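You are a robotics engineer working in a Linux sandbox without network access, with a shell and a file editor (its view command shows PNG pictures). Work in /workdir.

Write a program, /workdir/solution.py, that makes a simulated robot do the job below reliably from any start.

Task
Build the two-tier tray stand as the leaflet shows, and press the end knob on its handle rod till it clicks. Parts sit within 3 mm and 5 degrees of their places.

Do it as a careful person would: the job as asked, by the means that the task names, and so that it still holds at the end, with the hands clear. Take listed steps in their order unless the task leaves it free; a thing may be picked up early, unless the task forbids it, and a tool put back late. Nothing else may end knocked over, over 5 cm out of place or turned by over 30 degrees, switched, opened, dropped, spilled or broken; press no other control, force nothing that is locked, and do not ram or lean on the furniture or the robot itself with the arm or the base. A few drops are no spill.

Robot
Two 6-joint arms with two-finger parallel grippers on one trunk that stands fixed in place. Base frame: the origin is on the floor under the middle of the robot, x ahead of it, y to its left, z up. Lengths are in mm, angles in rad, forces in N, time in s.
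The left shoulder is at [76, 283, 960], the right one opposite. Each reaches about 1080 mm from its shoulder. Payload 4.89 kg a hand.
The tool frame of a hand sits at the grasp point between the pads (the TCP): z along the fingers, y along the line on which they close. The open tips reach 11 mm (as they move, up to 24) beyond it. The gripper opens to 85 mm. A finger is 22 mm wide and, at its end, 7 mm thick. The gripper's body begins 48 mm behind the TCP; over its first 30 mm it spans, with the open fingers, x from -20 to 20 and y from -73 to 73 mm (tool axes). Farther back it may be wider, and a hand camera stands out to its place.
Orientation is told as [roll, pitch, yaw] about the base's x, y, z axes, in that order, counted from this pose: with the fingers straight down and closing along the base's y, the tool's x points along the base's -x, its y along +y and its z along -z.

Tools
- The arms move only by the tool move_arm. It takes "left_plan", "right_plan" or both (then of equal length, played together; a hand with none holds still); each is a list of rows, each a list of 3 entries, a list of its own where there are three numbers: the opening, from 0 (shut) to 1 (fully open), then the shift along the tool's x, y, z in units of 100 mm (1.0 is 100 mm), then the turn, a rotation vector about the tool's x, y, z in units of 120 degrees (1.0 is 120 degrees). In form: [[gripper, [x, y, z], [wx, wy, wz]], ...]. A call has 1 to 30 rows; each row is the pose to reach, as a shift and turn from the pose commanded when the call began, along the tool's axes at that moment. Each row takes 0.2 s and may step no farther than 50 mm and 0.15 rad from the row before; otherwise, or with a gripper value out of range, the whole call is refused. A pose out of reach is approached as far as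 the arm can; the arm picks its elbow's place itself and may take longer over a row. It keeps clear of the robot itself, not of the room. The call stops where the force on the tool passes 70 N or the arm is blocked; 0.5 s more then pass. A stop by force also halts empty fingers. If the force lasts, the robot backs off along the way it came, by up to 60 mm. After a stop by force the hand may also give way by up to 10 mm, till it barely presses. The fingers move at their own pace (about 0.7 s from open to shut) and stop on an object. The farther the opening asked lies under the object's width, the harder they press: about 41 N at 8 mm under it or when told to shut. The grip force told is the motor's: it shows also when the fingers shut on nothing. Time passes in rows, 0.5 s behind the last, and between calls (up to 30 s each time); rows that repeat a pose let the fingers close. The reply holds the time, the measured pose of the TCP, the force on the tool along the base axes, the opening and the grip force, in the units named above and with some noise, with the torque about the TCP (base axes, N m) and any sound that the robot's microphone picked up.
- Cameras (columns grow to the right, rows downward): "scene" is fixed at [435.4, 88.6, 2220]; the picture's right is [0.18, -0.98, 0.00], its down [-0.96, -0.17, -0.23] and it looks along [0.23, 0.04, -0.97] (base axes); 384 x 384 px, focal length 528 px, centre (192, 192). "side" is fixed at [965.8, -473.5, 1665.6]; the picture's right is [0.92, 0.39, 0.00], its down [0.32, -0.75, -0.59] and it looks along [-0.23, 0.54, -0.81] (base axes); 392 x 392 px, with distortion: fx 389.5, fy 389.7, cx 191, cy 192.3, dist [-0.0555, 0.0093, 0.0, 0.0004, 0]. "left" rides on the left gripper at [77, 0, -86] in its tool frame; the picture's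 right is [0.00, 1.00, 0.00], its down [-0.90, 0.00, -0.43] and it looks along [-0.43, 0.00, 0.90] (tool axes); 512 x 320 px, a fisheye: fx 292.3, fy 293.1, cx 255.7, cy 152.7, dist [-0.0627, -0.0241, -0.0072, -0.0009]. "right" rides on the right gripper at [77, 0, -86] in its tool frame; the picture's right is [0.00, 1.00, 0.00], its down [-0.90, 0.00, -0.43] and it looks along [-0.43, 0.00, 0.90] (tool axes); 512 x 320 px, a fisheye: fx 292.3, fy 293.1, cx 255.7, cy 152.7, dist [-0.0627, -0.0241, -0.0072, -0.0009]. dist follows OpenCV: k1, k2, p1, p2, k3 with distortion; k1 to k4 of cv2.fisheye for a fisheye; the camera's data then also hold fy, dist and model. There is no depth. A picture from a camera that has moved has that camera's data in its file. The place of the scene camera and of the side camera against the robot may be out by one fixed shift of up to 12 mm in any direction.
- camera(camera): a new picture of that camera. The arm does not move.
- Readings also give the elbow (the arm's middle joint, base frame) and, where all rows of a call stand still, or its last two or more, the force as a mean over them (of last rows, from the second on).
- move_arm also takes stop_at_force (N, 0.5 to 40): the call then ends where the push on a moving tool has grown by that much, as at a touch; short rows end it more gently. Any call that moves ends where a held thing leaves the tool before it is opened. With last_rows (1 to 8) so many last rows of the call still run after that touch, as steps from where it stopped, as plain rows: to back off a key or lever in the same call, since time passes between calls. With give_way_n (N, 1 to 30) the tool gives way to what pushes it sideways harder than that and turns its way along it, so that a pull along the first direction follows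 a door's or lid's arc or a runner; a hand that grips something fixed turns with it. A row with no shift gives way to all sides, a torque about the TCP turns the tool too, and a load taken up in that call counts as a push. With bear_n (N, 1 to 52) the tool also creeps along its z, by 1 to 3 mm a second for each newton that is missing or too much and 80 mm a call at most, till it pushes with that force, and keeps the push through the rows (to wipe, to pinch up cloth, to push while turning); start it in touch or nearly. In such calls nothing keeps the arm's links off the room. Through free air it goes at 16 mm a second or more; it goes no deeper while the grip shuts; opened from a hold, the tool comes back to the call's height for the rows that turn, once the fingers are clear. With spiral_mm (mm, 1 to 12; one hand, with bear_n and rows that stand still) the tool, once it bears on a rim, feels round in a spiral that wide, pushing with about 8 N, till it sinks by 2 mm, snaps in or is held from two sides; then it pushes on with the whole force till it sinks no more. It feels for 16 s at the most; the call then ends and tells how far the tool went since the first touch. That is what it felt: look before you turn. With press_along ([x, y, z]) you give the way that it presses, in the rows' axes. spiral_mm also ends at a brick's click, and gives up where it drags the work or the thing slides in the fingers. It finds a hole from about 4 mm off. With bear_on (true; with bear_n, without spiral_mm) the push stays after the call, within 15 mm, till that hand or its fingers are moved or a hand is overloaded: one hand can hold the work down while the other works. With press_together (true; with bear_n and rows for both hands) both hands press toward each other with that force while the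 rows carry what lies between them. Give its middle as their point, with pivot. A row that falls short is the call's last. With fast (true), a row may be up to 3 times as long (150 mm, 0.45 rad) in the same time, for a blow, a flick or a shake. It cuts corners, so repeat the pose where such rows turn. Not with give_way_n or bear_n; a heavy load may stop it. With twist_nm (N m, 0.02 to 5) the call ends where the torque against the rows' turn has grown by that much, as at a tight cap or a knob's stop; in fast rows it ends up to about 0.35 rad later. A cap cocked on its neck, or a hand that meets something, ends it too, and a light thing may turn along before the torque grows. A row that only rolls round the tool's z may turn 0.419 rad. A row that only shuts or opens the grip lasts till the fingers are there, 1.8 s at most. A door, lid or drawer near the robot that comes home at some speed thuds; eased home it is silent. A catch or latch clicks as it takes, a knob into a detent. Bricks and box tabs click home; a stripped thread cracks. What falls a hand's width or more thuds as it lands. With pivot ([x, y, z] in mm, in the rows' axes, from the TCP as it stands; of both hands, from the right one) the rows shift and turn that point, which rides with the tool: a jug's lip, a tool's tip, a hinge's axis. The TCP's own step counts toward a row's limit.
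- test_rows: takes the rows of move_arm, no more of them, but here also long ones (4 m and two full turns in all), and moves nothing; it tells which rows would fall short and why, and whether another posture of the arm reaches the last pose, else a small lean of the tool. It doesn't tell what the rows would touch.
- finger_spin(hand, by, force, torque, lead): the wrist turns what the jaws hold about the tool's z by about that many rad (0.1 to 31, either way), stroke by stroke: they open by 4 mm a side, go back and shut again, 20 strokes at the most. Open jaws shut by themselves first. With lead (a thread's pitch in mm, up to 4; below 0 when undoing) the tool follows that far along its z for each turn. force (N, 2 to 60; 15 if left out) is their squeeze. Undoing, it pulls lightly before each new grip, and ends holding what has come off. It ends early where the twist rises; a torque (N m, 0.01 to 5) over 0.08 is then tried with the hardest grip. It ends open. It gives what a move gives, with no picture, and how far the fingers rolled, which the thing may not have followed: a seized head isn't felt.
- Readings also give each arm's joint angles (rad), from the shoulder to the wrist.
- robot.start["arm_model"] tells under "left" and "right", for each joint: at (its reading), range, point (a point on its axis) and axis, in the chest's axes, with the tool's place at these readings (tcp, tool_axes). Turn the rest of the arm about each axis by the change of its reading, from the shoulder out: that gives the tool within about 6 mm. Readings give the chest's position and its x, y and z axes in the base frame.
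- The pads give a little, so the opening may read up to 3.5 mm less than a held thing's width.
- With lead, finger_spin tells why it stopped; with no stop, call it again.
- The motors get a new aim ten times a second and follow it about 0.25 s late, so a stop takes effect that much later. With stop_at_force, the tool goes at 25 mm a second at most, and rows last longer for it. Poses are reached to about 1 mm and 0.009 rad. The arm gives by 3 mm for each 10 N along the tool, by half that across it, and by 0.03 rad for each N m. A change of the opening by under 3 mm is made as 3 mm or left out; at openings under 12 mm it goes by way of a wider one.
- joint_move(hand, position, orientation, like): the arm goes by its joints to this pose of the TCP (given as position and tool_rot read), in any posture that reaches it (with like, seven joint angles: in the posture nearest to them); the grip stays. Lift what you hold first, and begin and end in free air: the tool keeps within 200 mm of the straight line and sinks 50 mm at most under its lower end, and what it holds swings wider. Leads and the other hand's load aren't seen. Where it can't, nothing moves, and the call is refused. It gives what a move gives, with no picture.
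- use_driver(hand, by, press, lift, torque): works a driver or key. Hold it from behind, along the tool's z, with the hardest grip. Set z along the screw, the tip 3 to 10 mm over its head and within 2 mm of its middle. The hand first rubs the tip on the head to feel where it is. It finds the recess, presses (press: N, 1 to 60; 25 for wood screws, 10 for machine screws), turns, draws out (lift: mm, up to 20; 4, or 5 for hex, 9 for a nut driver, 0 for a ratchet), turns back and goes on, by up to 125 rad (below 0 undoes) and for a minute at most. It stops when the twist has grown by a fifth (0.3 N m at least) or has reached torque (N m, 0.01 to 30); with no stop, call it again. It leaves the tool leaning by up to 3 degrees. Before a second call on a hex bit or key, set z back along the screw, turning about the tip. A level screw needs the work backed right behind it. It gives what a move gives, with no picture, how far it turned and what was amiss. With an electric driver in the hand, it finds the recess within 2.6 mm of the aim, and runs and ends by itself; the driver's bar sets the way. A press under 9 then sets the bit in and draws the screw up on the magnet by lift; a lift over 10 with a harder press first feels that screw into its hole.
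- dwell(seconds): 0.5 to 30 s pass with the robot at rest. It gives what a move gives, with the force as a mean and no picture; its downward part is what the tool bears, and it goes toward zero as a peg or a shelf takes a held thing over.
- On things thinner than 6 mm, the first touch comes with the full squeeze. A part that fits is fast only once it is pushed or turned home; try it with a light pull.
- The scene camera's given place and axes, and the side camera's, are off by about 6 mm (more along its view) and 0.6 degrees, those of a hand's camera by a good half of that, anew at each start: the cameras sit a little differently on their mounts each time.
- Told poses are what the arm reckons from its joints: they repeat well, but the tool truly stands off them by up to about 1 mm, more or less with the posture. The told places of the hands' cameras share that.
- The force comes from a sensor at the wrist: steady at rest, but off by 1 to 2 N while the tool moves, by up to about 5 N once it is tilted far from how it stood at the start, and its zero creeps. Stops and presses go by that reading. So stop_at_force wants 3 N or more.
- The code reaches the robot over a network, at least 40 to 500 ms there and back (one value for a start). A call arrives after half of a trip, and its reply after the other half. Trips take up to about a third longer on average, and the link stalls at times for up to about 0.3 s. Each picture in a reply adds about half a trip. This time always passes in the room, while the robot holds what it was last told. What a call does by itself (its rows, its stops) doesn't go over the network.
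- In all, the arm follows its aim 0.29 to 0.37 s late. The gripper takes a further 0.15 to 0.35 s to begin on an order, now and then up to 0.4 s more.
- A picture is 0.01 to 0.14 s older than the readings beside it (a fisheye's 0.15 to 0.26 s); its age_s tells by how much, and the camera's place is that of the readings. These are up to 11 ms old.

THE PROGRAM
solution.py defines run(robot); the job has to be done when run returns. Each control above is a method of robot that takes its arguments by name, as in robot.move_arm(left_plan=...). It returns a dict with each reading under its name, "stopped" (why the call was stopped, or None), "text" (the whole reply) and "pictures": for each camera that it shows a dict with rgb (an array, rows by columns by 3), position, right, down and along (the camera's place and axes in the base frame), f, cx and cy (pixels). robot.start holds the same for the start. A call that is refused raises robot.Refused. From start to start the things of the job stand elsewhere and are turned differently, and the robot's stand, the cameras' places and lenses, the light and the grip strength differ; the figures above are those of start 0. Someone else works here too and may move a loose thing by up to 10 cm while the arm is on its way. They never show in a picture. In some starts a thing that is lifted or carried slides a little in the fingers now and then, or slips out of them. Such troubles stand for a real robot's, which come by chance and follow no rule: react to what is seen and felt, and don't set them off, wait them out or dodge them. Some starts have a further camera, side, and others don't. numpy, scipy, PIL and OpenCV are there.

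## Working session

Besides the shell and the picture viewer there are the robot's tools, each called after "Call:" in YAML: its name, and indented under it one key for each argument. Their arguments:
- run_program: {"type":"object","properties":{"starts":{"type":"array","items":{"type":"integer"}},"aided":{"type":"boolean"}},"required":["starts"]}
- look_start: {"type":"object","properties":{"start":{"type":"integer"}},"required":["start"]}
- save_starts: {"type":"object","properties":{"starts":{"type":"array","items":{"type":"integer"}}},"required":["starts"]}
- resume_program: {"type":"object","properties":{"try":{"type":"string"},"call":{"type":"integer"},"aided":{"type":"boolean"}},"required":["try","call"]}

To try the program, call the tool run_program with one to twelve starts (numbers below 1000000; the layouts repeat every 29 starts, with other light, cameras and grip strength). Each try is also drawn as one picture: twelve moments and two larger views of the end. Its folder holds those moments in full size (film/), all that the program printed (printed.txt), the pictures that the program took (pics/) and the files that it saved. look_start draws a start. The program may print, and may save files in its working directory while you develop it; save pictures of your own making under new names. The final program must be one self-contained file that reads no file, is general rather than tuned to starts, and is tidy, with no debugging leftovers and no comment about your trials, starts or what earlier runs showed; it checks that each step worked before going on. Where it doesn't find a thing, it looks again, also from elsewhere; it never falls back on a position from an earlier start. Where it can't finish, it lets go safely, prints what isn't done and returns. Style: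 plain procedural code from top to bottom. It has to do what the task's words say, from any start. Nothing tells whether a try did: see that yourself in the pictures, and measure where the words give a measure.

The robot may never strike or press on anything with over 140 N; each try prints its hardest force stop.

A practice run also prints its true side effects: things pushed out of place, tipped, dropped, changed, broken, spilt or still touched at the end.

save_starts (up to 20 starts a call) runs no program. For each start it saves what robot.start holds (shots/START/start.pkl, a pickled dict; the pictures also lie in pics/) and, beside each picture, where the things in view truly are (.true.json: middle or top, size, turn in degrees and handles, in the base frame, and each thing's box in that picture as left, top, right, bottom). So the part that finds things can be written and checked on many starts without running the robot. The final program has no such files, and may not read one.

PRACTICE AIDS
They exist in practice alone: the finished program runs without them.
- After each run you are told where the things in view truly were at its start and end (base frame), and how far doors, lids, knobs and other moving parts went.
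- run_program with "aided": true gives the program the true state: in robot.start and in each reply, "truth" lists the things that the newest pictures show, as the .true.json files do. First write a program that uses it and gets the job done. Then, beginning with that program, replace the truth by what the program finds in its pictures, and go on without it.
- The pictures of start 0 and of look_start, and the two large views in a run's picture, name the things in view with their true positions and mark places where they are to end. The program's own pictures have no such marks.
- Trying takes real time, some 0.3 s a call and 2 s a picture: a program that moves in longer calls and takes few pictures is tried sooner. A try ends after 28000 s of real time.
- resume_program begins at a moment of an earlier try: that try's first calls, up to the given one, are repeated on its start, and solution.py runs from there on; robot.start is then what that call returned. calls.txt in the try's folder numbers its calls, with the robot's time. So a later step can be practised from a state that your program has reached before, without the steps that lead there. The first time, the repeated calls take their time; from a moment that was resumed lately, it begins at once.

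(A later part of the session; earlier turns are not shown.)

```bash
cd /workdir && cat src/p3_motion.py && cat src/dev.py && cat build.py && cat dbg.py
```

```text
# ---------------------------------------------------------------- the robot

SIDE = {"left": 1, "right": -1}
DOWN = pose(axes=np.diag([-1.0, 1.0, -1.0]))
STATE = {}


class Trouble(Exception):
    """A step did not go as planned."""


def tool(hand):
    reading = STATE["reading"]
    return pose(reading[hand + "_position"], Rotation.from_euler("xyz", reading[hand + "_tool_rot"]).as_matrix()) @ DOWN


def opening(hand):
    return STATE["reading"][hand + "_opening"]


def force(hand):
    return np.array(STATE["reading"][hand + "_wrist_force"], float)


def tool_pose(place, pointing, closing):
    pointing, closing = unit(pointing), unit(closing)
    return pose(place, np.column_stack([np.cross(closing, pointing), closing, pointing]))


def shoulder(hand):
    return np.array([60.0, 420.0 * SIDE[hand], 960.0])


def arm_posture(hand, T):
    """The joints from elbow to wrist for a tool pose, and whether the arm takes that pose with ease."""
    wrist = at(T, (0, 0, -242))
    out = wrist - shoulder(hand)
    across = turn(Z * (heading(out) + SIDE[hand] * np.arcsin(134 / max(np.hypot(*out[:2]), 135))))[:3, 1]
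    link = unit(np.cross(T[:3, 2], across))
    corner = wrist - 100 * link
    forearm_end = corner + SIDE[hand] * 134 * across
    span = np.linalg.norm(forearm_end - shoulder(hand))
    way = unit(forearm_end - shoulder(hand))
    part = min((span ** 2 + 425 ** 2 - 392 ** 2) / (2 * span), 425)
    elbow = shoulder(hand) + part * way + np.sqrt(425 ** 2 - part ** 2) * np.cross(way, across)
    roll = np.arctan2(link @ T[:3, 1], -link @ T[:3, 0])
    easy = 300 < span < 795 and abs(roll) < 2.85 and abs(T[:3, 2] @ across) < 0.93
    return [elbow, forearm_end, corner, wrist], easy


def reaches(hand, *poses):
    return all(arm_posture(hand, T)[1] for T in poses)


def lean_and_twist(hand, T):
    lean = swing(-Z, T[:3, 2])
    ahead = heading(at(T, (0, 0, -242)) - shoulder(hand))
    return np.r_[turn_of(lean), ahead + wrap(turn_of(inverse(lean) @ T @ DOWN)[2] - ahead)]


def path(hand, start, end, pace):
    """Poses on a straight line; the tool turns the way round that the wrist allows."""
    a, b = lean_and_twist(hand, start), lean_and_twist(hand, end)
    angle = np.linalg.norm(b[:3] - a[:3]) + abs(b[3] - a[3])
    count = int(max(1, np.ceil(np.linalg.norm(at(end) - at(start)) / pace), np.ceil(angle / min(0.125, pace / 200))))
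    poses = []
    for s in np.arange(1, count + 1) / count:
        angles = a + s * (b - a)
        poses.append(pose(at(start) + s * (at(end) - at(start))) @ turn(angles[:3]) @ turn(Z * angles[3]) @ DOWN)
    return poses


def play(plans, **options):
    """One call of move_arm through lists of poses, by hand. Returns why it stopped, or None."""
    rows = {}
    for hand, poses in plans.items():
        steps = [inverse(STATE["aim"][hand]) @ T for T in poses]
        rows[hand + "_plan"] = [[STATE["grip"][hand] / 85, (at(T) / 100).tolist(), (turn_of(T) / np.radians(120)).tolist()]
                                for T in steps]
    reading = STATE["reading"] = STATE["robot"].move_arm(**rows, **options)
    for hand, poses in plans.items():
        miss = inverse(poses[-1]) @ tool(hand)
        astray = np.linalg.norm(at(miss)) > 12 or np.linalg.norm(turn_of(miss)) > 0.06
        STATE["aim"][hand] = tool(hand) if reading["stopped"] or astray else poses[-1]
        if astray and not reading["stopped"]:
            return "fell short"
    return reading["stopped"]


def try_move(hand, *targets, pace=40.0, rest=0, **options):
    """Move through the targets, pace mm a row. Returns why it stopped, or None."""
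    poses = [STATE["aim"][hand]]
    for target in targets:
        poses += path(hand, poses[-1], target, pace)
    poses = poses[1:] + poses[-1:] * rest
    while poses:
        count = 1
        while count < min(30, len(poses)) and np.linalg.norm(turn_of(inverse(STATE["aim"][hand]) @ poses[count])) < 1.7:
            count += 1
        stopped = play({hand: poses[:count]}, **options)
        if stopped:
            return stopped
        poses = poses[count:]
    return None


def move(hand, *targets, **options):
    stopped = try_move(hand, *targets, **options)
    if stopped:
        raise Trouble(f"the {hand} hand stopped on its way: {stopped}")


def set_grip(hand, width):
    STATE["grip"][hand] = width
    play({hand: [STATE["aim"][hand]]})
    play({hand: [STATE["aim"][hand]]})


def settle(hand, target, point):
    """Bring the tool to the target as nearly as the arm's small steps allow, most nearly at the given point."""
    held = at(inverse(target), point)
    move(hand, target, pace=8, rest=1)
    for _ in range(6):
        twist = turn_of(target @ inverse(tool(hand)))
        twist *= 0.7 * (np.abs(twist) > 0.0056)
        miss = point - at(tool(hand), held)
        miss *= 0.7 * (np.abs(miss) > 0.58)
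        if not twist.any() and not miss.any():
            break
        move(hand, moved(STATE["aim"][hand], np.r_[miss, twist], point), rest=1)


def at_height(T, z):
    return shift(z=z - T[2, 3]) @ T


def travel(hand, target, clear, **options):
    """Go to the target with the TCP no lower than clear while it goes across."""
    start = STATE["aim"][hand]
    move(hand, at_height(start, max(clear, start[2, 3])), at_height(target, max(clear, target[2, 3])), target, **options)


def park(hand):
    """Up, then out of the other hand's way."""
    start = STATE["aim"][hand]
    home = shift(580, 440 * SIDE[hand], STATE["table"] + 330) @ DOWN
    if np.linalg.norm(at(start) - at(home)) > 5:
        back = pose(60 * unit((shoulder(hand) - at(start)) * (1, 1, 0)) * (start[2, 3] > STATE["table"] + 120))
        move(hand, back @ at_height(start, max(start[2, 3], STATE["table"] + 280)), home)


def look(camera):
    picture = STATE["robot"].camera(camera=camera)["pictures"][camera]
    return view_of(camera, picture)


def view_of(camera, picture):
    hands = [(tool(hand), opening(hand)) for hand in SIDE]
    view = make_view(picture, STATE["mount"].get(camera, np.eye(4)), hands, STATE["tint"].get(camera))
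    STATE["tint"][camera] = view["tint"]
    return view


def eye_pose(hand, target, distance, bearing, tilt, roll=0.0):
    """The tool pose whose camera sees the target, above the fingers, along a bearing and a tilt from the vertical."""
    axes = turn(Z * bearing) @ turn(-Y * tilt) @ pose(axes=np.column_stack([Y, X, -Z])) @ turn(-Z * roll)
    return pose(target) @ axes @ shift(z=-distance) @ turn(-X * 0.15) @ inverse(STATE["camera"][hand])


def viewpoint(hand, target, distance, bearing, tilt, roll=0.0):
    """An eye pose that the arm reaches: leaning over further, or further off, where it has to."""
    for more in np.arange(0, 1.01, 0.05):
        T = eye_pose(hand, target, distance * (1 + 0.6 * more), bearing, tilt + more * max(0.0, 1.2 - tilt), roll)
        if reaches(hand, T):
            break
    return T


def look_from(hand, *targets):
    move(hand, *targets, rest=1)
    return look(hand)


# ================================================================ development only
import pickle, os, copy, traceback, time
np.set_printoptions(suppress=True, precision=3, linewidth=200)
LOG = open("log.txt", "w")
REC = dict(views=[], fits=[], kept={}, stages={})
CALLS = [0]
def _fmt(a):
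    if isinstance(a, (float, np.floating)): return "%.2f" % a
    if isinstance(a, np.ndarray): return str(a.round(4 if np.abs(a).max() < 0.1 else 2).tolist())
    if isinstance(a, (list, tuple)): return "(" + " ".join(map(_fmt, a)) + ")"
    if isinstance(a, dict): return " ".join("%s:%s" % (k, _fmt(v)) for k, v in a.items())
    return str(a)
def note(*a):
    print("%d/f%d" % (CALLS[0], len(REC["fits"]) - 1), *map(_fmt, a), file=LOG, flush=True)
def keep(name, v): REC["kept"][name] = v
def stage(name):
    note("=== stage", name, "t", STATE["reading"].get("time_s"))
class _Link:
    def __init__(s, r): s.r = r; s.start = r.start; s.Refused = r.Refused
    def __getattr__(s, n):
        def f(*a, **k):
            CALLS[0] += 1
            out = getattr(s.r, n)(*a, **k)
            extra = [l for l in out.get("text", "").split("\n") if l and not l.startswith(("time_s", "left_", "right_", "chest", "left joints", "right joints", "taken"))]
            if out.get("stopped") or extra: note("  !", n, out.get("stopped"), extra)
            return out
        return f
_view_of, _fit, _run = view_of, fit, run
def view_of(camera, picture):
    v = _view_of(camera, picture); v["id"] = len(REC["views"])
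    REC["views"].append(dict(picture=picture, hands=v["hands"], tint=v["tint"], camera=camera, call=CALLS[0], T=v["T"]))
    return v
def fit(parts, views, **o):
    before = copy.deepcopy(parts)
    out = _fit(parts, views, **o)
    REC["fits"].append(dict(before=before, after=copy.deepcopy(parts), views=[(v["id"], v["T"]) for v in views], options=copy.deepcopy(o)))
    return out
def run(robot):
    t0 = time.time()
    try: _run(_Link(robot))
    except Exception:
        note(traceback.format_exc()); print(traceback.format_exc()[-300:])
    finally:
        note("done", STATE["reading"].get("time_s"), "real", time.time() - t0, "cpu", time.process_time())
        pickle.dump(REC, open("rec.pkl", "wb"))
import sys
s=''.join(open(f'/workdir/src/{n}.py').read() for n in ('p1_base','p2_vision','p3_motion','p4_job'))
if 'final' in sys.argv: s=''.join(l for l in s.splitlines(True) if not l.rstrip().endswith('# DBG'))
else: s+=open('/workdir/src/dev.py').read()
compile(s,'solution.py','exec')
open('/workdir/solution.py','w').write(s)
import pickle, json, time, sys, glob
from tools import stack, load
exec(open('src/p1_base.py').read()+open('src/p2_vision.py').read())
np.set_printoptions(suppress=True,precision=3,linewidth=160)
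def overlay(view, parts, k=2, crop=None):
    im=cv2.resize(view['rgb'][:,:,::-1].astype(np.uint8),None,fx=k,fy=k,interpolation=cv2.INTER_CUBIC)
    for e in match_edges(view,parts,1.5):
        for p,n,o,s,t in zip(e['pixels'],e['normal'],e['offset'],e['strength'],e['trust']):
            c=(0,160,0) if abs(o)<0.5 and s>0.3 else (255,120,0) if abs(o)<1.1 and s>0.3 else (0,0,255) if s>0.3 else (255,0,255)
            q=np.round(((p+0.5)*k-0.5)*16).astype(int)
            cv2.circle(im,tuple(q),16 if t>0.1 else 6,c,-1,shift=4)
    return im
def loadrec(run):
    global REC
    REC=pickle.load(open(glob.glob(f'runs/{run}*/rec.pkl')[0],'rb')); return REC
def getview(i,T=None):
    r=REC['views'][i]; v=make_view(r['picture'],np.eye(4),r['hands'],r['tint']); v['T']=r['T'] if T is None else T; return v
def getfit(k):
    f=REC['fits'][k]; return [dict(p) for p in f['before']],[dict(p) for p in f['after']],[getview(i,T) for i,T in f['views']],f['options']
def showfits(ks,name='v/a.png',cols=2,scale=0.75):
    ims=[]
    for k in ks:
        b,a,vs,o=getfit(k)
        for v in vs:
            im=overlay(v,a); cv2.putText(im,f'f{k}',(5,25),0,0.8,(0,0,255),2); ims.append(im)
    cv2.imwrite(name,cv2.resize(stack(ims,cols),None,fx=scale,fy=scale,interpolation=cv2.INTER_AREA))
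```

```bash
cd /workdir && cat src/p4_job.py
```

```text
# ---------------------------------------------------------------- where things are

def resting_poses(kind):
    """The ways in which a part may lie, at the table's height."""
    flat = turn(Z * np.pi / 2) @ turn(X * np.pi / 2)
    poses = {"upright": [shift(z=21) @ flat], "rod": [shift(z=24) @ turn(Y * np.pi / 2)]}.get(kind, [np.eye(4)])
    return [shift(z=STATE["table"]) @ T for T in poses]


def middle(part):
    return at(part["T"], MODELS[part["kind"]]["middle"])


def built_parts(spread=1.0):
    """The parts that are in the stand, where they were last seen."""
    return {name: make_part(name.split()[-1], T, spread, 0.01) for name, T in STATE["built"].items()}


def convincing(part):
    least = {"knob": 8, "rod": 40, "upright": 40}.get(part["kind"], 80)
    return part["seen"] > least and part["score"] > (0.5 if part["kind"] == "knob" else 0.68)


def find(kind, views):
    """The loose parts of this kind that the views show, best first."""
    screens = [p for p in built_parts().values() if p["kind"] != kind or kind == "upright"]
    found = []
    for lying in resting_poses(kind):
        for match, T in candidates(views, kind, lying, 4, screens):
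            part = make_part(kind, T, (5, 5, 3), (0.004, 0.004, 0.03))
            fit([part], views, slack=(1.0, 0.003), screens=screens)
            part["merit"] = part["score"] + match
            note("  candidate", kind, middle(part), match, part["score"], part["seen"])  # DBG
            if convincing(part) and not any(np.linalg.norm(middle(part) - middle(p)) < 25 for p in found):
                found.append(part)
    return sorted(found, key=lambda p: -p["merit"])


def sweep(hand):
    """Pictures of the hand's half of the table, from high up."""
    views = []
    for y in (70 + 410 * SIDE[hand], 70 + 140 * SIDE[hand]):
        T = viewpoint(hand, (830, y, STATE["table"]), 420, 0.0, 0.2)
        views.append(look_from(hand, at_height(STATE["aim"][hand], max(STATE["aim"][hand][2, 3], T[2, 3] - 40)), T))
    return views


def survey():
    """Fresh pictures of the whole table; both hands end parked."""
    views = []
    for hand in SIDE:
        park(hand)
    for hand in SIDE:
        views += sweep(hand)
        park(hand)
    STATE["views"] = views


def calibrate(hand, tray):
    """Find how the hand's camera really sits, from pictures of the wide tray taken from several sides."""
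    ahead = heading(middle(tray) - shoulder(hand))
    views = []
    for bearing, tilt, roll in ((0.0, 0.3, 1.2), (0.6, 0.75, 0.0), (-0.6, 0.75, 0.0), (0.0, 0.3, -1.2)):
        views.append(look_from(hand, viewpoint(hand, middle(tray), 300, ahead + bearing, tilt, roll)))
        alone = make_part("wide", tray["T"], 5, 0.012)
        fit([alone], views[-1:])
        note("calib", hand, alone["score"], at(alone["T"]), turn_of(alone["T"]))  # DBG
        if not convincing(alone):
            raise Trouble("the wide tray is not where it was seen")
    for view in views:
        view["T"] = view["T"] @ inverse(STATE["mount"][hand])
    STATE["mount"][hand] = np.eye(4)
    for reaches_px in ((7.0, 6.0, 4.0, 3.0, 2.0), (3.0, 2.0, 1.5), (2.0, 1.5, 1.2)):
        tray = make_part("wide", shift(*at(tray["T"])) @ turn(Z * heading(tray["T"][:3, 0])), 4, (1e-4, 1e-4, 0.02))
        mount = refine([tray], views, slack=(0.4, 0.001), mount_slack=(3.0, 0.007), reaches=reaches_px)
        STATE["mount"][hand] = STATE["mount"][hand] @ mount
        for view in views:
            view["T"] = view["T"] @ mount
    note("mount", hand, at(STATE["mount"][hand]), turn_of(STATE["mount"][hand]), tray["score"], at(tray["T"]), turn_of(tray["T"]))  # DBG
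    if tray["score"] < 0.85:
        raise Trouble("the pictures of the wide tray do not agree")
    return tray, views


def get_bearings():
    """Calibrate both hand cameras, measure the table's height and look over the table."""
    for hand in SIDE:
        park(hand)
    views = []
    for hand in SIDE:
        own = sweep(hand)
        before = STATE["mount"][hand]
        trays = find("wide", own) or find("wide", [look("scene")])
        if not trays:
            raise Trouble("the wide tray is not to be seen")
        tray, close = calibrate(hand, trays[0])
        for view in own:
            view["T"] = view["T"] @ inverse(before) @ STATE["mount"][hand]
        views += own
        STATE["close views"] = STATE.get("close views", [])[-4:] + close
        STATE["table"] = (STATE["table"] + tray["T"][2, 3]) / 2 if hand == "right" else tray["T"][2, 3]
        park(hand)
    STATE["views"] = views
    STATE["built"]["wide"] = facing_forward(tray["T"])


def facing_forward(T):
    """The pose of a tray, out of its two equal ones, whose x points away from the robot."""
    return T if T[0, 0] > 0 else T @ turn(Z * np.pi)


def room_map(views, own):
    """For each grid cell, the distance to the nearest thing on the table other than the part own."""
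    free, blocked = np.zeros((2,) + GRID.shape[:2], bool)
    for view in views:
        seen, known = top_map(view, view["table"], STATE["table"] + 1, [own])
        free |= seen > 0.5
        blocked |= known
    beside = np.ones(GRID.shape[:2], np.uint8)
    for box in MODELS[own["kind"]]["boxes"]:
        corners = at(own["T"], np.stack(np.meshgrid(*np.transpose(box)), -1).reshape(-1, 3))
        cv2.fillConvexPoly(beside, cv2.convexHull(cells_of(corners)[:, ::-1].astype(np.int32)), 0)
    beside = cv2.distanceTransform(beside, cv2.DIST_L2, 3) * CELL
    free |= (beside < 9) | ((beside < 30) & ~blocked)
    free = cv2.morphologyEx(free.astype(np.uint8), cv2.MORPH_CLOSE, np.ones((3, 3), np.uint8))
    return cv2.distanceTransform(free, cv2.DIST_L2, 5) * CELL


def cells_of(points):
    return np.clip(np.round((points[..., :2] - GRID[0, 0]) / CELL), 0, np.array(GRID.shape[:2]) - 1).astype(int)


def room_at(room, points):
    return room[tuple(np.moveaxis(cells_of(points), -1, 0))]


def box_points(boxes, step):
    return np.vstack([np.stack(np.meshgrid(*[np.linspace(a, b, 2 + int(abs(b - a) / step)) for a, b in zip(*box)]), -1).reshape(-1, 3)
                      for box in boxes])


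def gap_to_stand(hand, T, width):
    """How far the hand, its camera and its wrist stay from what is built so far."""
    joints = arm_posture(hand, T)[0]
    links = np.vstack([np.linspace(a, b, 8) for a, b in zip(joints, joints[1:])])
    own = at(T, box_points(hand_boxes(width), 14))
    points = np.vstack([own, links, at(T @ STATE["camera"][hand])])
    radius = np.r_[np.zeros(len(own)), np.full(len(links), 55), 32]
    gap = 1000.0
    for part in built_parts().values():
        local = at(inverse(part["T"]), points)
        for box in MODELS[part["kind"]]["boxes"]:
            outside = np.maximum(np.maximum(np.min(box, 0) - local, local - np.max(box, 0)), 0)
            gap = min(gap, (np.linalg.norm(outside, axis=1) - radius).min())
    return gap


# ---------------------------------------------------------------- picking up

def best_grasp(hand, grasps, width, room=None):
    """Out of (cost, tool pose) pairs, the cheapest that the arm reaches and that keeps clear of things."""
    ranked = []
    for cost, T in grasps:
        if reaches(hand, T, shift(z=100) @ T):
            gap = min(gap_to_stand(hand, shift(z=z) @ T, width) for z in (0, 50, 100, 170))
            if room is not None:
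                points = at(T, box_points(hand_boxes(width), 8))
                gap = min(gap, 2 * room_at(room, points[points[:, 2] < STATE["table"] + 40]).min() + 4)
            ranked.append((cost + max(0, 30 - gap) / 10 + 100 * (gap < 5), T))
    if not ranked:
        raise Trouble(f"the {hand} hand cannot reach the part")
    return min(ranked, key=lambda pair: pair[0])[1]


def look_again(part, views):
    """The lying part as the views show it, or None where it is no longer there."""
    again = make_part(part["kind"], part["T"], (3, 3, 2), (0.006, 0.006, 0.02))
    screens = [p for p in built_parts().values() if np.linalg.norm(middle(p) - middle(part)) > 30]
    fit([again], views, screens=screens)
    note("  again", part["kind"], middle(again), again["score"], again["seen"])  # DBG
    return again if convincing(again) else None


def grip(hand, part, choose, width, thickness):
    """Go to a lying part, keep it in sight on the way, and close the fingers on it."""
    for _ in range(4):
        grasp = choose(part)
        set_grip(hand, max(width, 60))
        travel(hand, shift(z=110) @ grasp, STATE["table"] + (290 if len(STATE["built"]) > 1 else 150), rest=1)
        views = [look(hand)]
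        seen = look_again(part, views)
        if seen:
            grasp = seen["T"] @ inverse(part["T"]) @ grasp
            part = seen
            STATE["grip"][hand] = width
            views.append(look_from(hand, shift(z=45) @ grasp))
            seen = look_again(part, views[1:]) and look_again(part, views)
        if seen:
            grasp = seen["T"] @ inverse(part["T"]) @ grasp
            break
        move(hand, shift(z=200) @ grasp)
        part = locate(part["kind"], hand, middle(part))
    else:
        raise Trouble(f"the {part['kind']} does not stay where it is seen")
    move(hand, shift(z=30) @ grasp, pace=15)
    if try_move(hand, grasp, pace=5, stop_at_force=8) and np.linalg.norm(at(tool(hand)) - at(grasp)) > 2.5:
        move(hand, shift(z=110) @ grasp)
        raise Trouble(f"the fingers met something on the way to the {part['kind']}")
    set_grip(hand, 0)
    note("gripped", part["kind"], opening(hand), force(hand), at(inverse(grasp) @ tool(hand)))  # DBG
    if not thickness - 4.5 < opening(hand) < thickness + 2:
        set_grip(hand, width)
        move(hand, shift(z=110) @ grasp)
        raise Trouble(f"the fingers did not get the {part['kind']}")
    STATE["held"][hand] = (part["kind"], inverse(tool(hand)) @ seen["T"])


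def locate(kind, hand, near=None):
    """A loose part of this kind: from the last look over the table, else from new ones."""
    if near is not None:
        STATE["views"] = []
        ahead = heading(near - shoulder(hand))
        T = viewpoint(hand, near, 400, ahead, 0.25)
        found = find(kind, [look_from(hand, at_height(STATE["aim"][hand], max(STATE["aim"][hand][2, 3], T[2, 3])), T)])
    else:
        found = find(kind, STATE["views"]) if STATE["views"] else []
        found = [p for p in found if all(np.linalg.norm(middle(p) - q) > 30 for q in STATE["emptied"])]
    if not found:
        survey()
        STATE["emptied"] = []
        found = find(kind, STATE["views"])
    if not found:
        raise Trouble(f"no {kind} is to be seen")
    return found[0]


def held_part(hand, spread=2.0, twist=0.03):
    kind, in_hand = STATE["held"][hand]
    return make_part(kind, tool(hand) @ in_hand, spread, twist, at(tool(hand)))


def note_hold(hand, part):
    note("  in hand", hand, part["kind"], "change", at(inverse(tool(hand)) @ part["T"], part["pivot"]),  # DBG
         turn_of(inverse(tool(hand)) @ part["T"] @ inverse(STATE["held"][hand][1])), part["score"], part["seen"])  # DBG
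    STATE["held"][hand] = (part["kind"], inverse(tool(hand)) @ part["T"])


def check_hold(hand):
    """See with the hand's own camera how the part lies in the fingers."""
    view = look(hand)
    for spread, twist in ((1.5, 0.02), (5.0, 0.1)):
        part = held_part(hand, spread, twist)
        fit([part], [view], screens=list(built_parts().values()))
        if convincing(part):
            return note_hold(hand, part)
    note("  hold unclear", part["score"], part["seen"])  # DBG
    raise Trouble(f"the {part['kind']} is not in the {hand} hand as it should be")


def for_part(hand, T):
    """The tool pose that puts the held part at T."""
    return T @ inverse(STATE["held"][hand][1])


def let_go(hand, width, back):
    set_grip(hand, width)
    STATE["held"].pop(hand, None)
    move(hand, STATE["aim"][hand] @ shift(z=-back), pace=15)


def push(hand, way, distance, pace, limit):
    """Move straight on until the force grows by the limit. Returns how far the tool went."""
    start = at(tool(hand))
    stopped = try_move(hand, pose(distance * way) @ STATE["aim"][hand], pace=pace, stop_at_force=limit)
    note("  push", hand, distance, "went", at(tool(hand)) - start, force(hand), stopped)  # DBG
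    return (at(tool(hand)) - start) @ way


# ---------------------------------------------------------------- step 1: the wide tray

def wall_grasps(tray):
    """Grasps from above on the middle of a long wall, the nearer to the robot the cheaper."""
    grasps = []
    for side in (-1, 1):
        for camera in (-1, 1):
            T = tray["T"] @ tool_pose((side * (TRAY_SIDE[tray["kind"]] - TRAY_WALL / 2), 0, TRAY_HEIGHT - 1), -Z, camera * X)
            grasps.append((at(T, (40, 0, 0))[0] / 100, T))
    return grasps


def choose_site(tray, room):
    """A free place near the tray where it lies square to the robot and both hands can work."""
    outline = box_points([((-85, -125, 0), (85, 125, 0)), ((-25, -143, 0), (25, 143, 0))], 10)
    sites = [shift(x, y, tray["T"][2, 3]) @ turn(Z * yaw) for x in range(790, 960, 10) for y in range(0, 240, 10)
             for yaw in (-0.2, -0.1, 0.0, 0.1, 0.2)]

    def cost(T):
        gap = room_at(room, at(T, outline)).min()
        return (((T[0, 3] - 840) / 50) ** 2 + ((T[1, 3] - 100) / 70) ** 2 + (heading(T[:3, 0]) / 0.1) ** 2
                + (max(0, 30 - gap) / 12) ** 2 + 100 * (gap < 7))

    site = min(sites, key=cost)
    note("site", at(site), heading(site[:3, 0]), cost(site), "now", cost(tray["T"]))  # DBG
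    return site if cost(site) < cost(tray["T"]) - 1.5 else None, outline


def place_wide_tray():
    tray = make_part("wide", STATE["built"]["wide"], 2, 0.01)
    room = room_map(STATE["views"] + STATE["close views"], tray)
    keep("room", room)  # DBG
    site, outline = choose_site(tray, room)
    if site is None:
        return
    del STATE["built"]["wide"]

    def ends_at(part, grasp):
        return site @ inverse(facing_forward(part["T"])) @ grasp

    def choose(part):
        return best_grasp("left", [(c, T) for c, T in wall_grasps(part) if reaches("left", ends_at(part, T))], 32)

    grip("left", tray, choose, 32, TRAY_WALL)
    start = STATE["aim"]["left"]
    end = ends_at(held_part("left"), tool("left"))
    end = at_height(tool_pose(at(end), -Z, end[:3, 1] * (1, 1, 0)), start[2, 3])
    gap = min(room_at(room, at(T @ STATE["held"]["left"][1], outline)).min() for T in path("left", start, end, 10))
    lift = shift(z=3 if gap > 6 else 52)
    note("carry wide", gap)  # DBG
    move("left", lift @ start, lift @ end, shift(z=3) @ end, pace=15)
    push("left", -Z, 4, 1.5, 6)
    tray = held_part("left")
    let_go("left", 32, 110)
    tray = look_again(tray, [look_from("left", viewpoint("left", middle(tray), 300, 0.0, 0.4))])
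    if not tray:
        raise Trouble("the wide tray is not where it was put")
    STATE["built"]["wide"] = facing_forward(tray["T"])


# ---------------------------------------------------------------- lining up under the other hand's eye

def watch(spots):
    """The right hand's pictures from spots given in the stand's frame: target, distance, bearing, tilt."""
    stand = STATE["built"]["wide"]
    poses = [viewpoint("right", at(stand, target), distance, heading(stand[:3, 0]) + bearing, tilt)
             for target, distance, bearing, tilt in spots]
    poses.sort(key=lambda T: np.linalg.norm(at(T) - at(tool("right"))))
    views = []
    for T in poses:
        start = STATE["aim"]["right"]
        far = np.linalg.norm(at(T) - at(start)) > 200
        views.append(look_from("right", *([start @ shift(z=-40), T @ shift(z=-40)] if far else []), T))
    return views


def measure(views, needed, hand=None):
    """Fit the stand's parts, and the part in a hand, to the views, and note where they are."""
    for spread, twist in ((1.5, 0.02), (5.0, 0.08)):
        parts = built_parts(spread)
        held = [held_part(hand, spread, twist)] if hand else []
        fit([*parts.values(), *held], views)
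        note("  measured", {n: (round(p["score"], 2), int(p["seen"])) for n, p in parts.items()}, [(p["score"], p["seen"]) for p in held])  # DBG
        if all(convincing(p) for p in [parts[name] for name in needed] + held):
            break
    else:
        raise Trouble("the parts are not where they should be")
    for name, part in parts.items():
        if convincing(part):
            STATE["built"][name] = part["T"]
    for part in held:
        note_hold(hand, part)


def line_up(spots, needed, goal, point):
    """Bring the part in the left hand to goal(), judged by pictures of it and the stand together."""
    for _ in range(4):
        measure(watch(spots) + [look("left")], needed, "left")
        now, target = held_part("left")["T"], goal()
        note("  line up", at(target, point) - at(now, point), turn_of(target @ inverse(now)))  # DBG
        settle("left", for_part("left", target), at(target, point))
        note("  settled", at(target, point) - at(held_part("left")["T"], point), turn_of(target @ inverse(held_part("left")["T"])))  # DBG
        if np.linalg.norm(at(target, point) - at(now, point)) < 3 and np.linalg.norm(turn_of(target @ inverse(now))) < 0.03:
            return
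    raise Trouble("the part does not line up")


# ---------------------------------------------------------------- step 2: the uprights

def edge_grasps(upright):
    """Grasps from above across the upright's body."""
    down = Y * np.sign(-upright["T"][2, 1])
    place = 70 * Z + down * (7 - finger_reach(46))
    return [(0, upright["T"] @ tool_pose(place, down, np.cross(down, -Z)))]


def fetch_upright():
    """The right hand picks an upright up by its edges and hands it to the left, which takes it by its faces."""
    park("left")
    upright = locate("upright", "right")
    grip("right", upright, lambda part: best_grasp("right", edge_grasps(part), 60), 60, 46)
    STATE["emptied"].append(middle(held_part("right")))
    in_hand = STATE["held"]["right"][1]
    STATE["held"]["right"] = ("upright", in_hand if in_hand[2, 1] > 0 else in_hand @ turn(Z * np.pi))
    move("right", shift(z=80) @ STATE["aim"]["right"], pace=20)
    stand = STATE["built"]["wide"]
    meeting = shift(760, min(stand[1, 3] - 290, -150), STATE["table"] + 75) @ turn(-X * np.pi / 4)
    move("right", for_part("right", meeting), pace=30, rest=1)
    check_hold("right")
    move("right", for_part("right", meeting), pace=20)
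    by_faces = tool_pose((-8, 0, 120), X - Z, Y)
    set_grip("left", 40)
    ready = held_part("right")["T"] @ by_faces @ shift(z=-55)
    views = [look_from("left", at_height(ready @ shift(z=-90), STATE["table"] + 300), ready @ shift(z=-90), ready), look("right")]
    upright = held_part("right")
    fit([upright], views[:1])
    if not convincing(upright):
        raise Trouble("the upright is not in the right hand as it should be")
    note_hold("right", upright)
    move("left", upright["T"] @ by_faces @ shift(z=-45), upright["T"] @ by_faces, pace=12)
    set_grip("left", 0)
    note("handover", opening("left"), force("left"), force("right"))  # DBG
    if not 5.5 < opening("left") < 12:
        raise Trouble("the left hand did not get the upright")
    STATE["held"]["left"] = ("upright", inverse(tool("left")) @ upright["T"])
    let_go("right", 66, 60)
    check_hold("left")


def seat_of(side):
    return STATE["built"]["wide"] @ shift(0, SLOT * SIDE[side], TRAY_HEIGHT - FOOT)


def set_upright(side):
    stage("fetch " + side)  # DBG
    if "left" not in STATE["held"]:
        fetch_upright()
        move("right", shift(-40, -80, 100) @ STATE["aim"]["right"])
    stage("insert " + side)  # DBG
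    over = shift(z=FOOT + 9)
    ready = for_part("left", shift(z=25) @ over @ seat_of(side))
    move("left", shift(z=30) @ STATE["aim"]["left"], shift(x=-40) @ ready, ready, for_part("left", shift(z=6) @ over @ seat_of(side)), pace=30, rest=1)
    spots = [((0, SLOT * SIDE[side], 60), 260, 1.3, 1.0)]
    for _ in range(5):
        line_up(spots, ["wide"], lambda: over @ seat_of(side), (0, 0, 0))
        depth = push("left", -Z, 17, 1.5, 5) - 9
        if depth > 5:
            depth += push("left", -Z, FOOT + 1.5 - depth, 2.5, 10)
        if depth > FOOT - 1.5:
            break
        move("left", shift(z=max(depth, 0) + 9) @ STATE["aim"]["left"], pace=5)
    else:
        raise Trouble("the upright does not go into its slot")
    name = side + " upright"
    STATE["built"][name] = held_part("left")["T"]
    let_go("left", 40, 70)
    measure(watch(spots), ["wide", name])
    miss = inverse(seat_of(side)) @ STATE["built"][name]
    note("upright seated", at(miss), at(miss, TOP * Z), turn_of(miss))  # DBG


# ---------------------------------------------------------------- step 3: the narrow tray

def tongues():
    """A frame midway between the uprights' upper ends."""
    left, right = (at(STATE["built"][side + " upright"], TOP * Z) for side in SIDE)
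    along = unit((left - right) * (1, 1, 0))
    return pose((left + right) / 2, np.column_stack([np.cross(along, Z), along, Z]))


def set_narrow_tray():
    stage("fetch narrow")  # DBG
    park("right")
    park("left")

    def nearer_wall(part, grasp):
        return part["T"] if at(inverse(part["T"]) @ grasp)[0] < 0 else part["T"] @ turn(Z * np.pi)

    def choose(part):
        over = shift(z=30) @ tongues()
        return best_grasp("left", [(c, T) for c, T in wall_grasps(part) if reaches("left", over @ inverse(nearer_wall(part, T)) @ T)], 32)

    grip("left", locate("narrow", "left"), choose, 32, TRAY_WALL)
    STATE["held"]["left"] = ("narrow", inverse(tool("left")) @ nearer_wall(held_part("left"), tool("left")))
    high = for_part("left", shift(z=30) @ tongues())
    move("left", at_height(STATE["aim"]["left"], high[2, 3]), high, pace=25, rest=1)
    stage("insert narrow")  # DBG
    check_hold("left")
    move("left", for_part("left", shift(z=14) @ tongues()), pace=10)
    spots = [((0, -100, 215), 250, 1.0, 1.35), ((0, 70, 205), 310, 0.35, 1.5)]
    needed = ["left upright", "right upright"]
    travel_down = TOP - SHOULDER
    for _ in range(5):
        line_up(spots, needed, lambda: shift(z=8) @ tongues(), (0, 0, 0))
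        depth = push("left", -Z, 16, 1.2, 4) - 8
        if depth > 5:
            depth += push("left", -Z, travel_down + 1.5 - depth, 4, 8)
        if depth > travel_down - 2:
            break
        move("left", shift(z=max(depth, 0) + 8) @ STATE["aim"]["left"], pace=5)
    else:
        raise Trouble("the narrow tray does not go over the uprights")
    STATE["built"]["narrow"] = held_part("left")["T"]
    let_go("left", 32, 130)
    measure(watch([((0, 0, 150), 330, 0.5, 1.15)]), needed + ["narrow"])
    miss = inverse(STATE["built"]["wide"]) @ STATE["built"]["narrow"]
    note("narrow seated", at(miss), turn_of(miss))  # DBG


# ---------------------------------------------------------------- step 4: the rod

def hole(side):
    return at(STATE["built"][side + " upright"], HOLE * Z)


def rod_line():
    """A frame on the line through both holes: its origin on the left upright's outer face, z to the left."""
    along = unit(hole("left") - hole("right"))
    return pose(hole("left") + 5 * along) @ swing(Z, along)


def head_grasp(rod, lean):
    """A grasp across the rod's head; the tool points down and by the angle lean to one side."""
    axis = rod[:3, 2]
    closing = unit(np.cross(axis, -Z))
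    pointing = turn(axis * lean)[:3, :3] @ np.cross(closing, axis)
    return tool_pose(at(rod, (SHAFT + 13.5) * Z) - 13 * pointing, pointing, np.cross(pointing, axis))


def rod_tool(rod):
    """The left tool's pose that puts the held rod's axis at rod, the tool leaning back towards the robot."""
    T = for_part("left", rod)
    wanted = head_grasp(rod, -0.6)
    a, b = (S[:3, 2] - rod[:3, 2] * (S[:3, 2] @ rod[:3, 2]) for S in (T, wanted))
    return pose(at(rod)) @ turn(rod[:3, 2] * np.arctan2(np.cross(a, b) @ rod[:3, 2], a @ b)) @ pose(-at(rod)) @ T


def rod_goal(beyond):
    """The rod on the line through the holes, its tip so far beyond the left upright's outer face."""
    return rod_tool(rod_line() @ shift(z=-beyond)) @ STATE["held"]["left"][1]


def set_rod():
    stage("fetch rod")  # DBG
    park("right")
    park("left")
    grip("left", locate("rod", "left"), lambda part: best_grasp(
        "left", [(abs(lean), head_grasp(part["T"], lean)) for lean in (0, -0.2, -0.4, 0.2, 0.4)], 42), 42, 26)
    start = STATE["aim"]["left"]
    ready = rod_tool(rod_line() @ shift(z=40))
    move("left", shift(z=60) @ start, pace=15)
    front = shift(x=min(start[0, 3] - ready[0, 3], -130)) @ ready
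    move("left", front, ready, pace=30, rest=1)
    stage("insert rod")  # DBG
    span = np.linalg.norm(hole("left") - hole("right"))
    first = [((0, SLOT + 30, 206), 240, 0.25, 1.4), ((0, SLOT + 30, 206), 240, 0.25, 0.75)]
    second = [((0, -SLOT + 30, 206), 220, 0.1, 1.4), ((0, -SLOT + 30, 206), 220, 0.1, 0.6)]
    measure(watch(first[:1]), ["left upright"], "left")
    move("left", for_part("left", rod_goal(-12)), pace=10)
    line_up(first, ["left upright"], lambda: rod_goal(-8), (0, 0, 0))
    way = -rod_line()[:3, 2]
    push("left", way, 13, 1.2, 3)
    measure(watch(first), ["left upright"], "left")
    note("rod in first", at(inverse(STATE["built"]["left upright"]) @ held_part("left")["T"]), at(inverse(STATE["built"]["wide"]), hole("left")))  # DBG
    push("left", way, span - 14, 5, 4)
    stage("second hole")  # DBG
    measure(watch(second), ["right upright"], "left")
    note("rod at second", at(inverse(STATE["built"]["right upright"]) @ held_part("left")["T"]), at(inverse(STATE["built"]["wide"]), hole("right")))  # DBG
    push("left", way, 14, 1.2, 3)
    measure(watch(second), ["right upright"], "left")
    note("rod in second", at(inverse(STATE["built"]["right upright"]) @ held_part("left")["T"]), at(inverse(STATE["built"]["wide"]), hole("right")))  # DBG
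    stage("end")  # DBG


def run(robot):
    STATE.update(robot=robot, reading=robot.start, table=740.0, tint={}, grip={hand: 85.0 for hand in SIDE},
                 mount={hand: np.eye(4) for hand in SIDE}, built={}, held={}, views=[], emptied=[])
    STATE["aim"] = {hand: tool(hand) for hand in SIDE}
    STATE["camera"] = {hand: inverse(tool(hand)) @ view_of(hand, robot.start["pictures"][hand])["T"] for hand in SIDE}
    get_bearings()
    stage("wide")  # DBG
    place_wide_tray()
    set_upright("left")
    set_upright("right")
    set_narrow_tray()
    set_rod()
```

```bash
cd /workdir && cat runs/007_start0/log.txt | cut -c1-260; ls runs runs/007_start0; ls shots/0 shots/0/pics 2>/dev/null | head -40
```

```text
6/f0   candidate wide [851.5, 128.5, 757.13] 0.64 0.91 722.31
6/f1   candidate wide [801.38, 489.26, 757.34] 0.63 0.56 697.70
6/f2   candidate wide [833.26, 521.53, 757.68] 0.43 0.31 696.69
6/f3   candidate wide [835.66, 190.78, 759.43] 0.42 0.23 714.20
8/f4 calib left 0.97 [852.06, 128.57, 739.1] [-0.01, 0.0, 2.73]
10/f5 calib left 0.93 [852.31, 128.26, 738.29] [-0.0, 0.0, 2.73]
12/f6 calib left 0.95 [850.73, 129.02, 738.46] [0.0, 0.0, 2.73]
14/f7 calib left 0.98 [851.08, 128.85, 739.06] [-0.0, 0.0, 2.73]
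14/f7 mount left [0.12, -0.19, 0.34] [-0.0011, 0.0016, 0.0022] 0.96 [851.86, 129.0, 738.66] [-0.0, -0.0, 2.73]
19/f8   candidate wide [849.94, 129.26, 755.11] 0.62 0.95 530.66
19/f9   candidate wide [809.12, 466.52, 758.57] 0.53 0.26 161.78
19/f10   candidate wide [749.15, -235.43, 749.17] 0.44 0.16 586.13
19/f11   candidate wide [869.61, 175.55, 755.43] 0.42 0.40 477.42
22/f12 calib right 0.95 [852.27, 131.99, 738.41] [-0.0, -0.01, 2.73]
24/f13 calib right 0.98 [852.0, 132.5, 738.72] [-0.01, 0.0, 2.73]
26/f14 calib right 0.93 [852.7, 129.59, 738.17] [-0.0, 0.01, 2.73]
28/f15 calib right 0.97 [850.75, 129.95, 737.15] [0.0, 0.01, 2.73]
28/f15 mount right [-0.7, 0.36, -3.38] [0.0006, 0.0059, 0.0027] 0.96 [850.16, 130.64, 740.87] [0.0, -0.0, 2.73]
29/f15 === stage wide t 54.60
29/f15 site [840.0, 100.0, 740.87] 0.00 0.00 now 17.03
33/f16   again wide [852.0, 129.23, 756.82] 0.97 306.70
35/f17   again wide [851.74, 129.34, 756.13] 0.98 245.75
35/f18   again wide [852.1, 129.66, 756.36] 0.98 555.71
39/f18 gripped wide 8.80 [-0.1, 1.1, 0.1] [-0.76, -0.09, -0.11]
39/f18 carry wide 39.54
41/f18   push left 4 went [0.0, 0.2, -3.0] [0.6, 0.8, -0.9] None
46/f19   again wide [840.97, 99.63, 757.12] 0.97 512.69
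46/f19 === stage fetch left t 80.80
47/f20   candidate upright [744.49, -266.81, 759.47] 0.70 0.84 397.84
47/f21   candidate upright [794.96, -191.51, 760.12] 0.69 0.80 454.88
47/f22   candidate upright [737.84, -153.46, 761.68] 0.50 0.54 419.83
47/f23   candidate upright [687.7, -228.64, 760.53] 0.45 0.65 310.30
51/f24   again upright [743.68, -265.51, 762.4] 0.91 215.25
53/f25   again upright [743.89, -265.65, 762.53] 0.93 166.57
53/f26   again upright [743.73, -265.52, 762.6] 0.93 381.91
57/f26 gripped upright 45.80 [-0.7, -0.4, 0.0] [0.18, -0.51, -0.4]
61/f27   in hand right upright change [-2.52, 0.36, 1.13] [-0.0013, -0.0054, -0.0017] 0.84 91.03
67/f28   in hand right upright change [1.43, -2.05, 0.54] [0.0026, -0.0021, -0.0092] 0.94 126.20
70/f28 handover 10.10 [2.7, -2.7, -2.3] [0.4, 3.9, -2.1]
74/f29   in hand left upright change [0.57, 0.4, 2.69] [0.0097, -0.0024, 0.0072] 0.88 85.20
75/f29 === stage insert left t 124.00
79/f30   measured wide:(0.98 379) ((0.86 223.41))
79/f30   in hand left upright change [-0.59, -0.63, -4.39] [-0.0145, 0.0123, -0.0164] 0.86 223.41
79/f30   line up [3.43, 0.44, -9.51] [0.0054, -0.0118, -0.0206]
80/f30   settled [0.27, 0.1, -0.26] [0.0039, -0.0029, 0.001]
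83/f31   measured wide:(0.95 365) ((0.89 224.56))
83/f31   in hand left upright change [-0.01, 0.2, 0.01] [-0.0032, 0.0002, -0.0031] 0.89 224.56
83/f31   line up [-0.16, -0.05, 0.26] [0.0055, -0.0011, -0.0023]
84/f31   settled [-0.16, -0.05, 0.26] [0.0055, -0.0011, -0.0023]
85/f31   push left 17 went [-0.1, 0.1, -16.3] [1.1, -2.0, -2.1] None
86/f31   push left 26.20 went [0.0, 0.0, -23.8] [0.4, -1.9, 1.6] None
91/f32   measured wide:(0.97 181) left upright:(0.84 181) ()
91/f32 upright seated [0.74, 1.48, 0.18] [0.5, 2.34, 221.18] [-0.0039, -0.0011, 0.0014]
91/f32 === stage fetch right t 146.70
92/f33   candidate upright [744.49, -266.81, 759.47] 0.70 0.84 397.84
92/f34   candidate upright [794.95, -191.51, 760.12] 0.69 0.80 454.88
92/f35   candidate upright [737.84, -153.45, 761.68] 0.50 0.54 419.83
92/f36   candidate upright [687.7, -228.64, 760.53] 0.45 0.65 310.30
97/f37   again upright [794.87, -190.12, 762.87] 0.92 215.43
99/f38   again upright [794.88, -189.97, 762.77] 0.92 168.12
99/f39   again upright [794.8, -189.95, 762.9] 0.92 382.10
103/f39 gripped upright 45.80 [0.6, -0.4, -0.3] [-0.04, 0.19, -0.05]
107/f40   in hand right upright change [-2.42, 0.96, 1.95] [-0.0091, -0.0029, 0.0016] 0.78 93.03
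113/f41   in hand right upright change [0.95, -1.05, 0.54] [-0.0146, -0.0091, -0.0166] 0.90 128.17
116/f41 handover 10.10 [-0.1, -2.5, -1.2] [3.4, 3.9, -2.3]
120/f42   in hand left upright change [-0.02, -0.02, -1.43] [-0.0023, 0.0134, -0.0025] 0.88 83.20
121/f42 === stage insert right t 192.50
125/f43   measured wide:(0.92 483) left upright:(0.82 34) ((0.79 224.86))
125/f43   in hand left upright change [-0.63, 0.37, 0.9] [-0.0062, 0.0055, -0.0059] 0.79 224.86
125/f43   line up [-0.65, -0.85, -6.36] [-0.0007, -0.0057, -0.0153]
129/f43   settled [0.1, 0.49, -0.52] [-0.0013, 0.0013, -0.0021]
132/f44   measured wide:(0.92 472) left upright:(0.72 22) ((0.87 224.07))
132/f44   in hand left upright change [0.26, 0.05, 0.04] [-0.0023, 0.0006, -0.0031] 0.87 224.07
132/f44   line up [0.43, 0.96, -0.45] [-0.0015, 0.0015, -0.005]
133/f44   settled [-0.17, -0.24, -0.05] [-0.0015, 0.0015, -0.005]
134/f44   push left 17 went [-0.3, 0.3, -15.5] [1.8, -3.1, 0.5] None
135/f44   push left 27.00 went [0.0, 0.0, -24.4] [2.2, -2.1, 6.3] None
140/f45   measured wide:(0.87 294) left upright:(0.89 84) right upright:(0.71 181) ()
140/f45 upright seated [0.55, 0.3, 0.35] [0.04, 0.12, 221.35] [0.0008, -0.0023, -0.0027]
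140/f45 === stage fetch narrow t 216.50
142/f46   candidate narrow [818.42, 473.8, 757.44] 0.65 0.96 844.88
142/f47   candidate narrow [850.91, 506.97, 757.97] 0.44 0.55 793.67
142/f48   candidate narrow [829.03, 113.23, 752.07] 0.41 0.16 649.58
146/f49   again narrow [819.18, 473.22, 757.21] 0.97 301.11
148/f50   again narrow [819.24, 473.16, 757.11] 0.89 225.71
148/f51   again narrow [819.07, 473.05, 757.19] 0.95 526.64
152/f51 gripped narrow 8.80 [0.3, 1.5, 1.2] [-0.22, 0.75, -0.63]
153/f51 === stage insert narrow t 248.00
154/f52   in hand left narrow change [0.0, 0.23, 1.22] [0.0075, 0.0014, 0.0029] 0.79 135.46
160/f53   measured wide:(0.89 176) left upright:(0.88 248) right upright:(0.84 269) ((0.84 582.50))
160/f53   in hand left narrow change [-2.75, 0.52, -1.26] [-0.0012, 0.0022, -0.0008] 0.84 582.50
160/f53   line up [2.06, -2.63, -9.08] [0.0057, 0.0013, -0.0052]
164/f53   settled [-0.56, 0.35, 0.08] [-0.0033, -0.0037, -0.0053]
169/f54   measured wide:(0.92 175) left upright:(0.89 241) right upright:(0.84 269) ((0.85 715.26))
169/f54   in hand left narrow change [0.12, 0.02, 0.17] [-0.0014, 0.0015, -0.0007] 0.85 715.26
169/f54   line up [-0.58, 0.39, -0.3] [-0.0017, -0.005, -0.0065]
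172/f54   settled [-0.29, -0.45, 0.02] [-0.0027, -0.0, 0.0026]
173/f54   push left 16 went [-0.3, 0.3, -15.9] [-0.2, 0.7, -1.4] None
174/f54   push left 93.60 went [0.3, -0.5, -91.5] [-0.9, 1.7, 4.0] None
179/f55   measured wide:(0.86 112) left upright:(0.85 73) right upright:(0.77 118) narrow:(0.79 399) ()
179/f55 narrow seated [3.25, 0.83, 124.88] [0.0067, -0.0138, 0.0068]
179/f55 === stage fetch rod t 288.60
181/f56   candidate rod [679.12, 156.58, 759.37] 0.55 0.89 444.31
181/f57   candidate rod [678.94, 226.05, 760.7] 0.46 0.62 428.09
181/f58   candidate rod [679.13, 87.27, 758.82] 0.45 0.66 465.42
185/f59   again rod [681.0, 155.44, 757.56] 0.92 159.27
187/f60   again rod [680.99, 155.55, 759.4] 0.91 115.02
187/f61   again rod [681.08, 155.49, 758.3] 0.93 274.62
191/f61 gripped rod 25.50 [0.4, 0.8, 0.7] [0.076, -0.0711, -0.0809]
193/f61 === stage insert rod t 317.70
195/f62   measured wide:(0.00 0) left upright:(0.63 80) right upright:(0.00 0) narrow:(0.63 258) ((0.84 176.62))
195/f63   measured wide:(0.00 0) left upright:(0.64 81) right upright:(0.00 0) narrow:(0.61 256) ((0.90 171.18))
195/f63 Traceback (most recent call last):
  File "solution.py", line 1294, in run
    try: _run(_Link(robot))
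         ~~~~^^^^^^^^^^^^^^
  File "solution.py", line 1252, in run
    set_rod()
    ~~~~~~~^^
  File "solution.py", line 1224, in set_rod
    measure(watch(first[:1]), ["left upright"], "left")
    ~~~~~~~^^^^^^^^^^^^^^^^^^^^^^^^^^^^^^^^^^^^^^^^^^^^
  File "solution.py", line 1033, in measure
    raise Trouble("the parts are not where they should be")
<run_path>.Trouble: the parts are not where they should be

195/f63 done 322.40 real 241.85 cpu 26.92
runs:
003_start0
004_start0
005_start0
006_start0
006_start10
006_start4
007_start0

runs/007_start0:
calls.txt
film
film.png
log.txt
pics
printed.txt
rec.pkl
solution.py
shots/0:
pics
start.pkl

shots/0/pics:
000_left.json
000_left.png
000_left.true.json
000_right.json
000_right.png
000_right.true.json
000_scene.json
000_scene.png
000_scene.true.json
000_side.json
000_side.png
000_side.true.json
```

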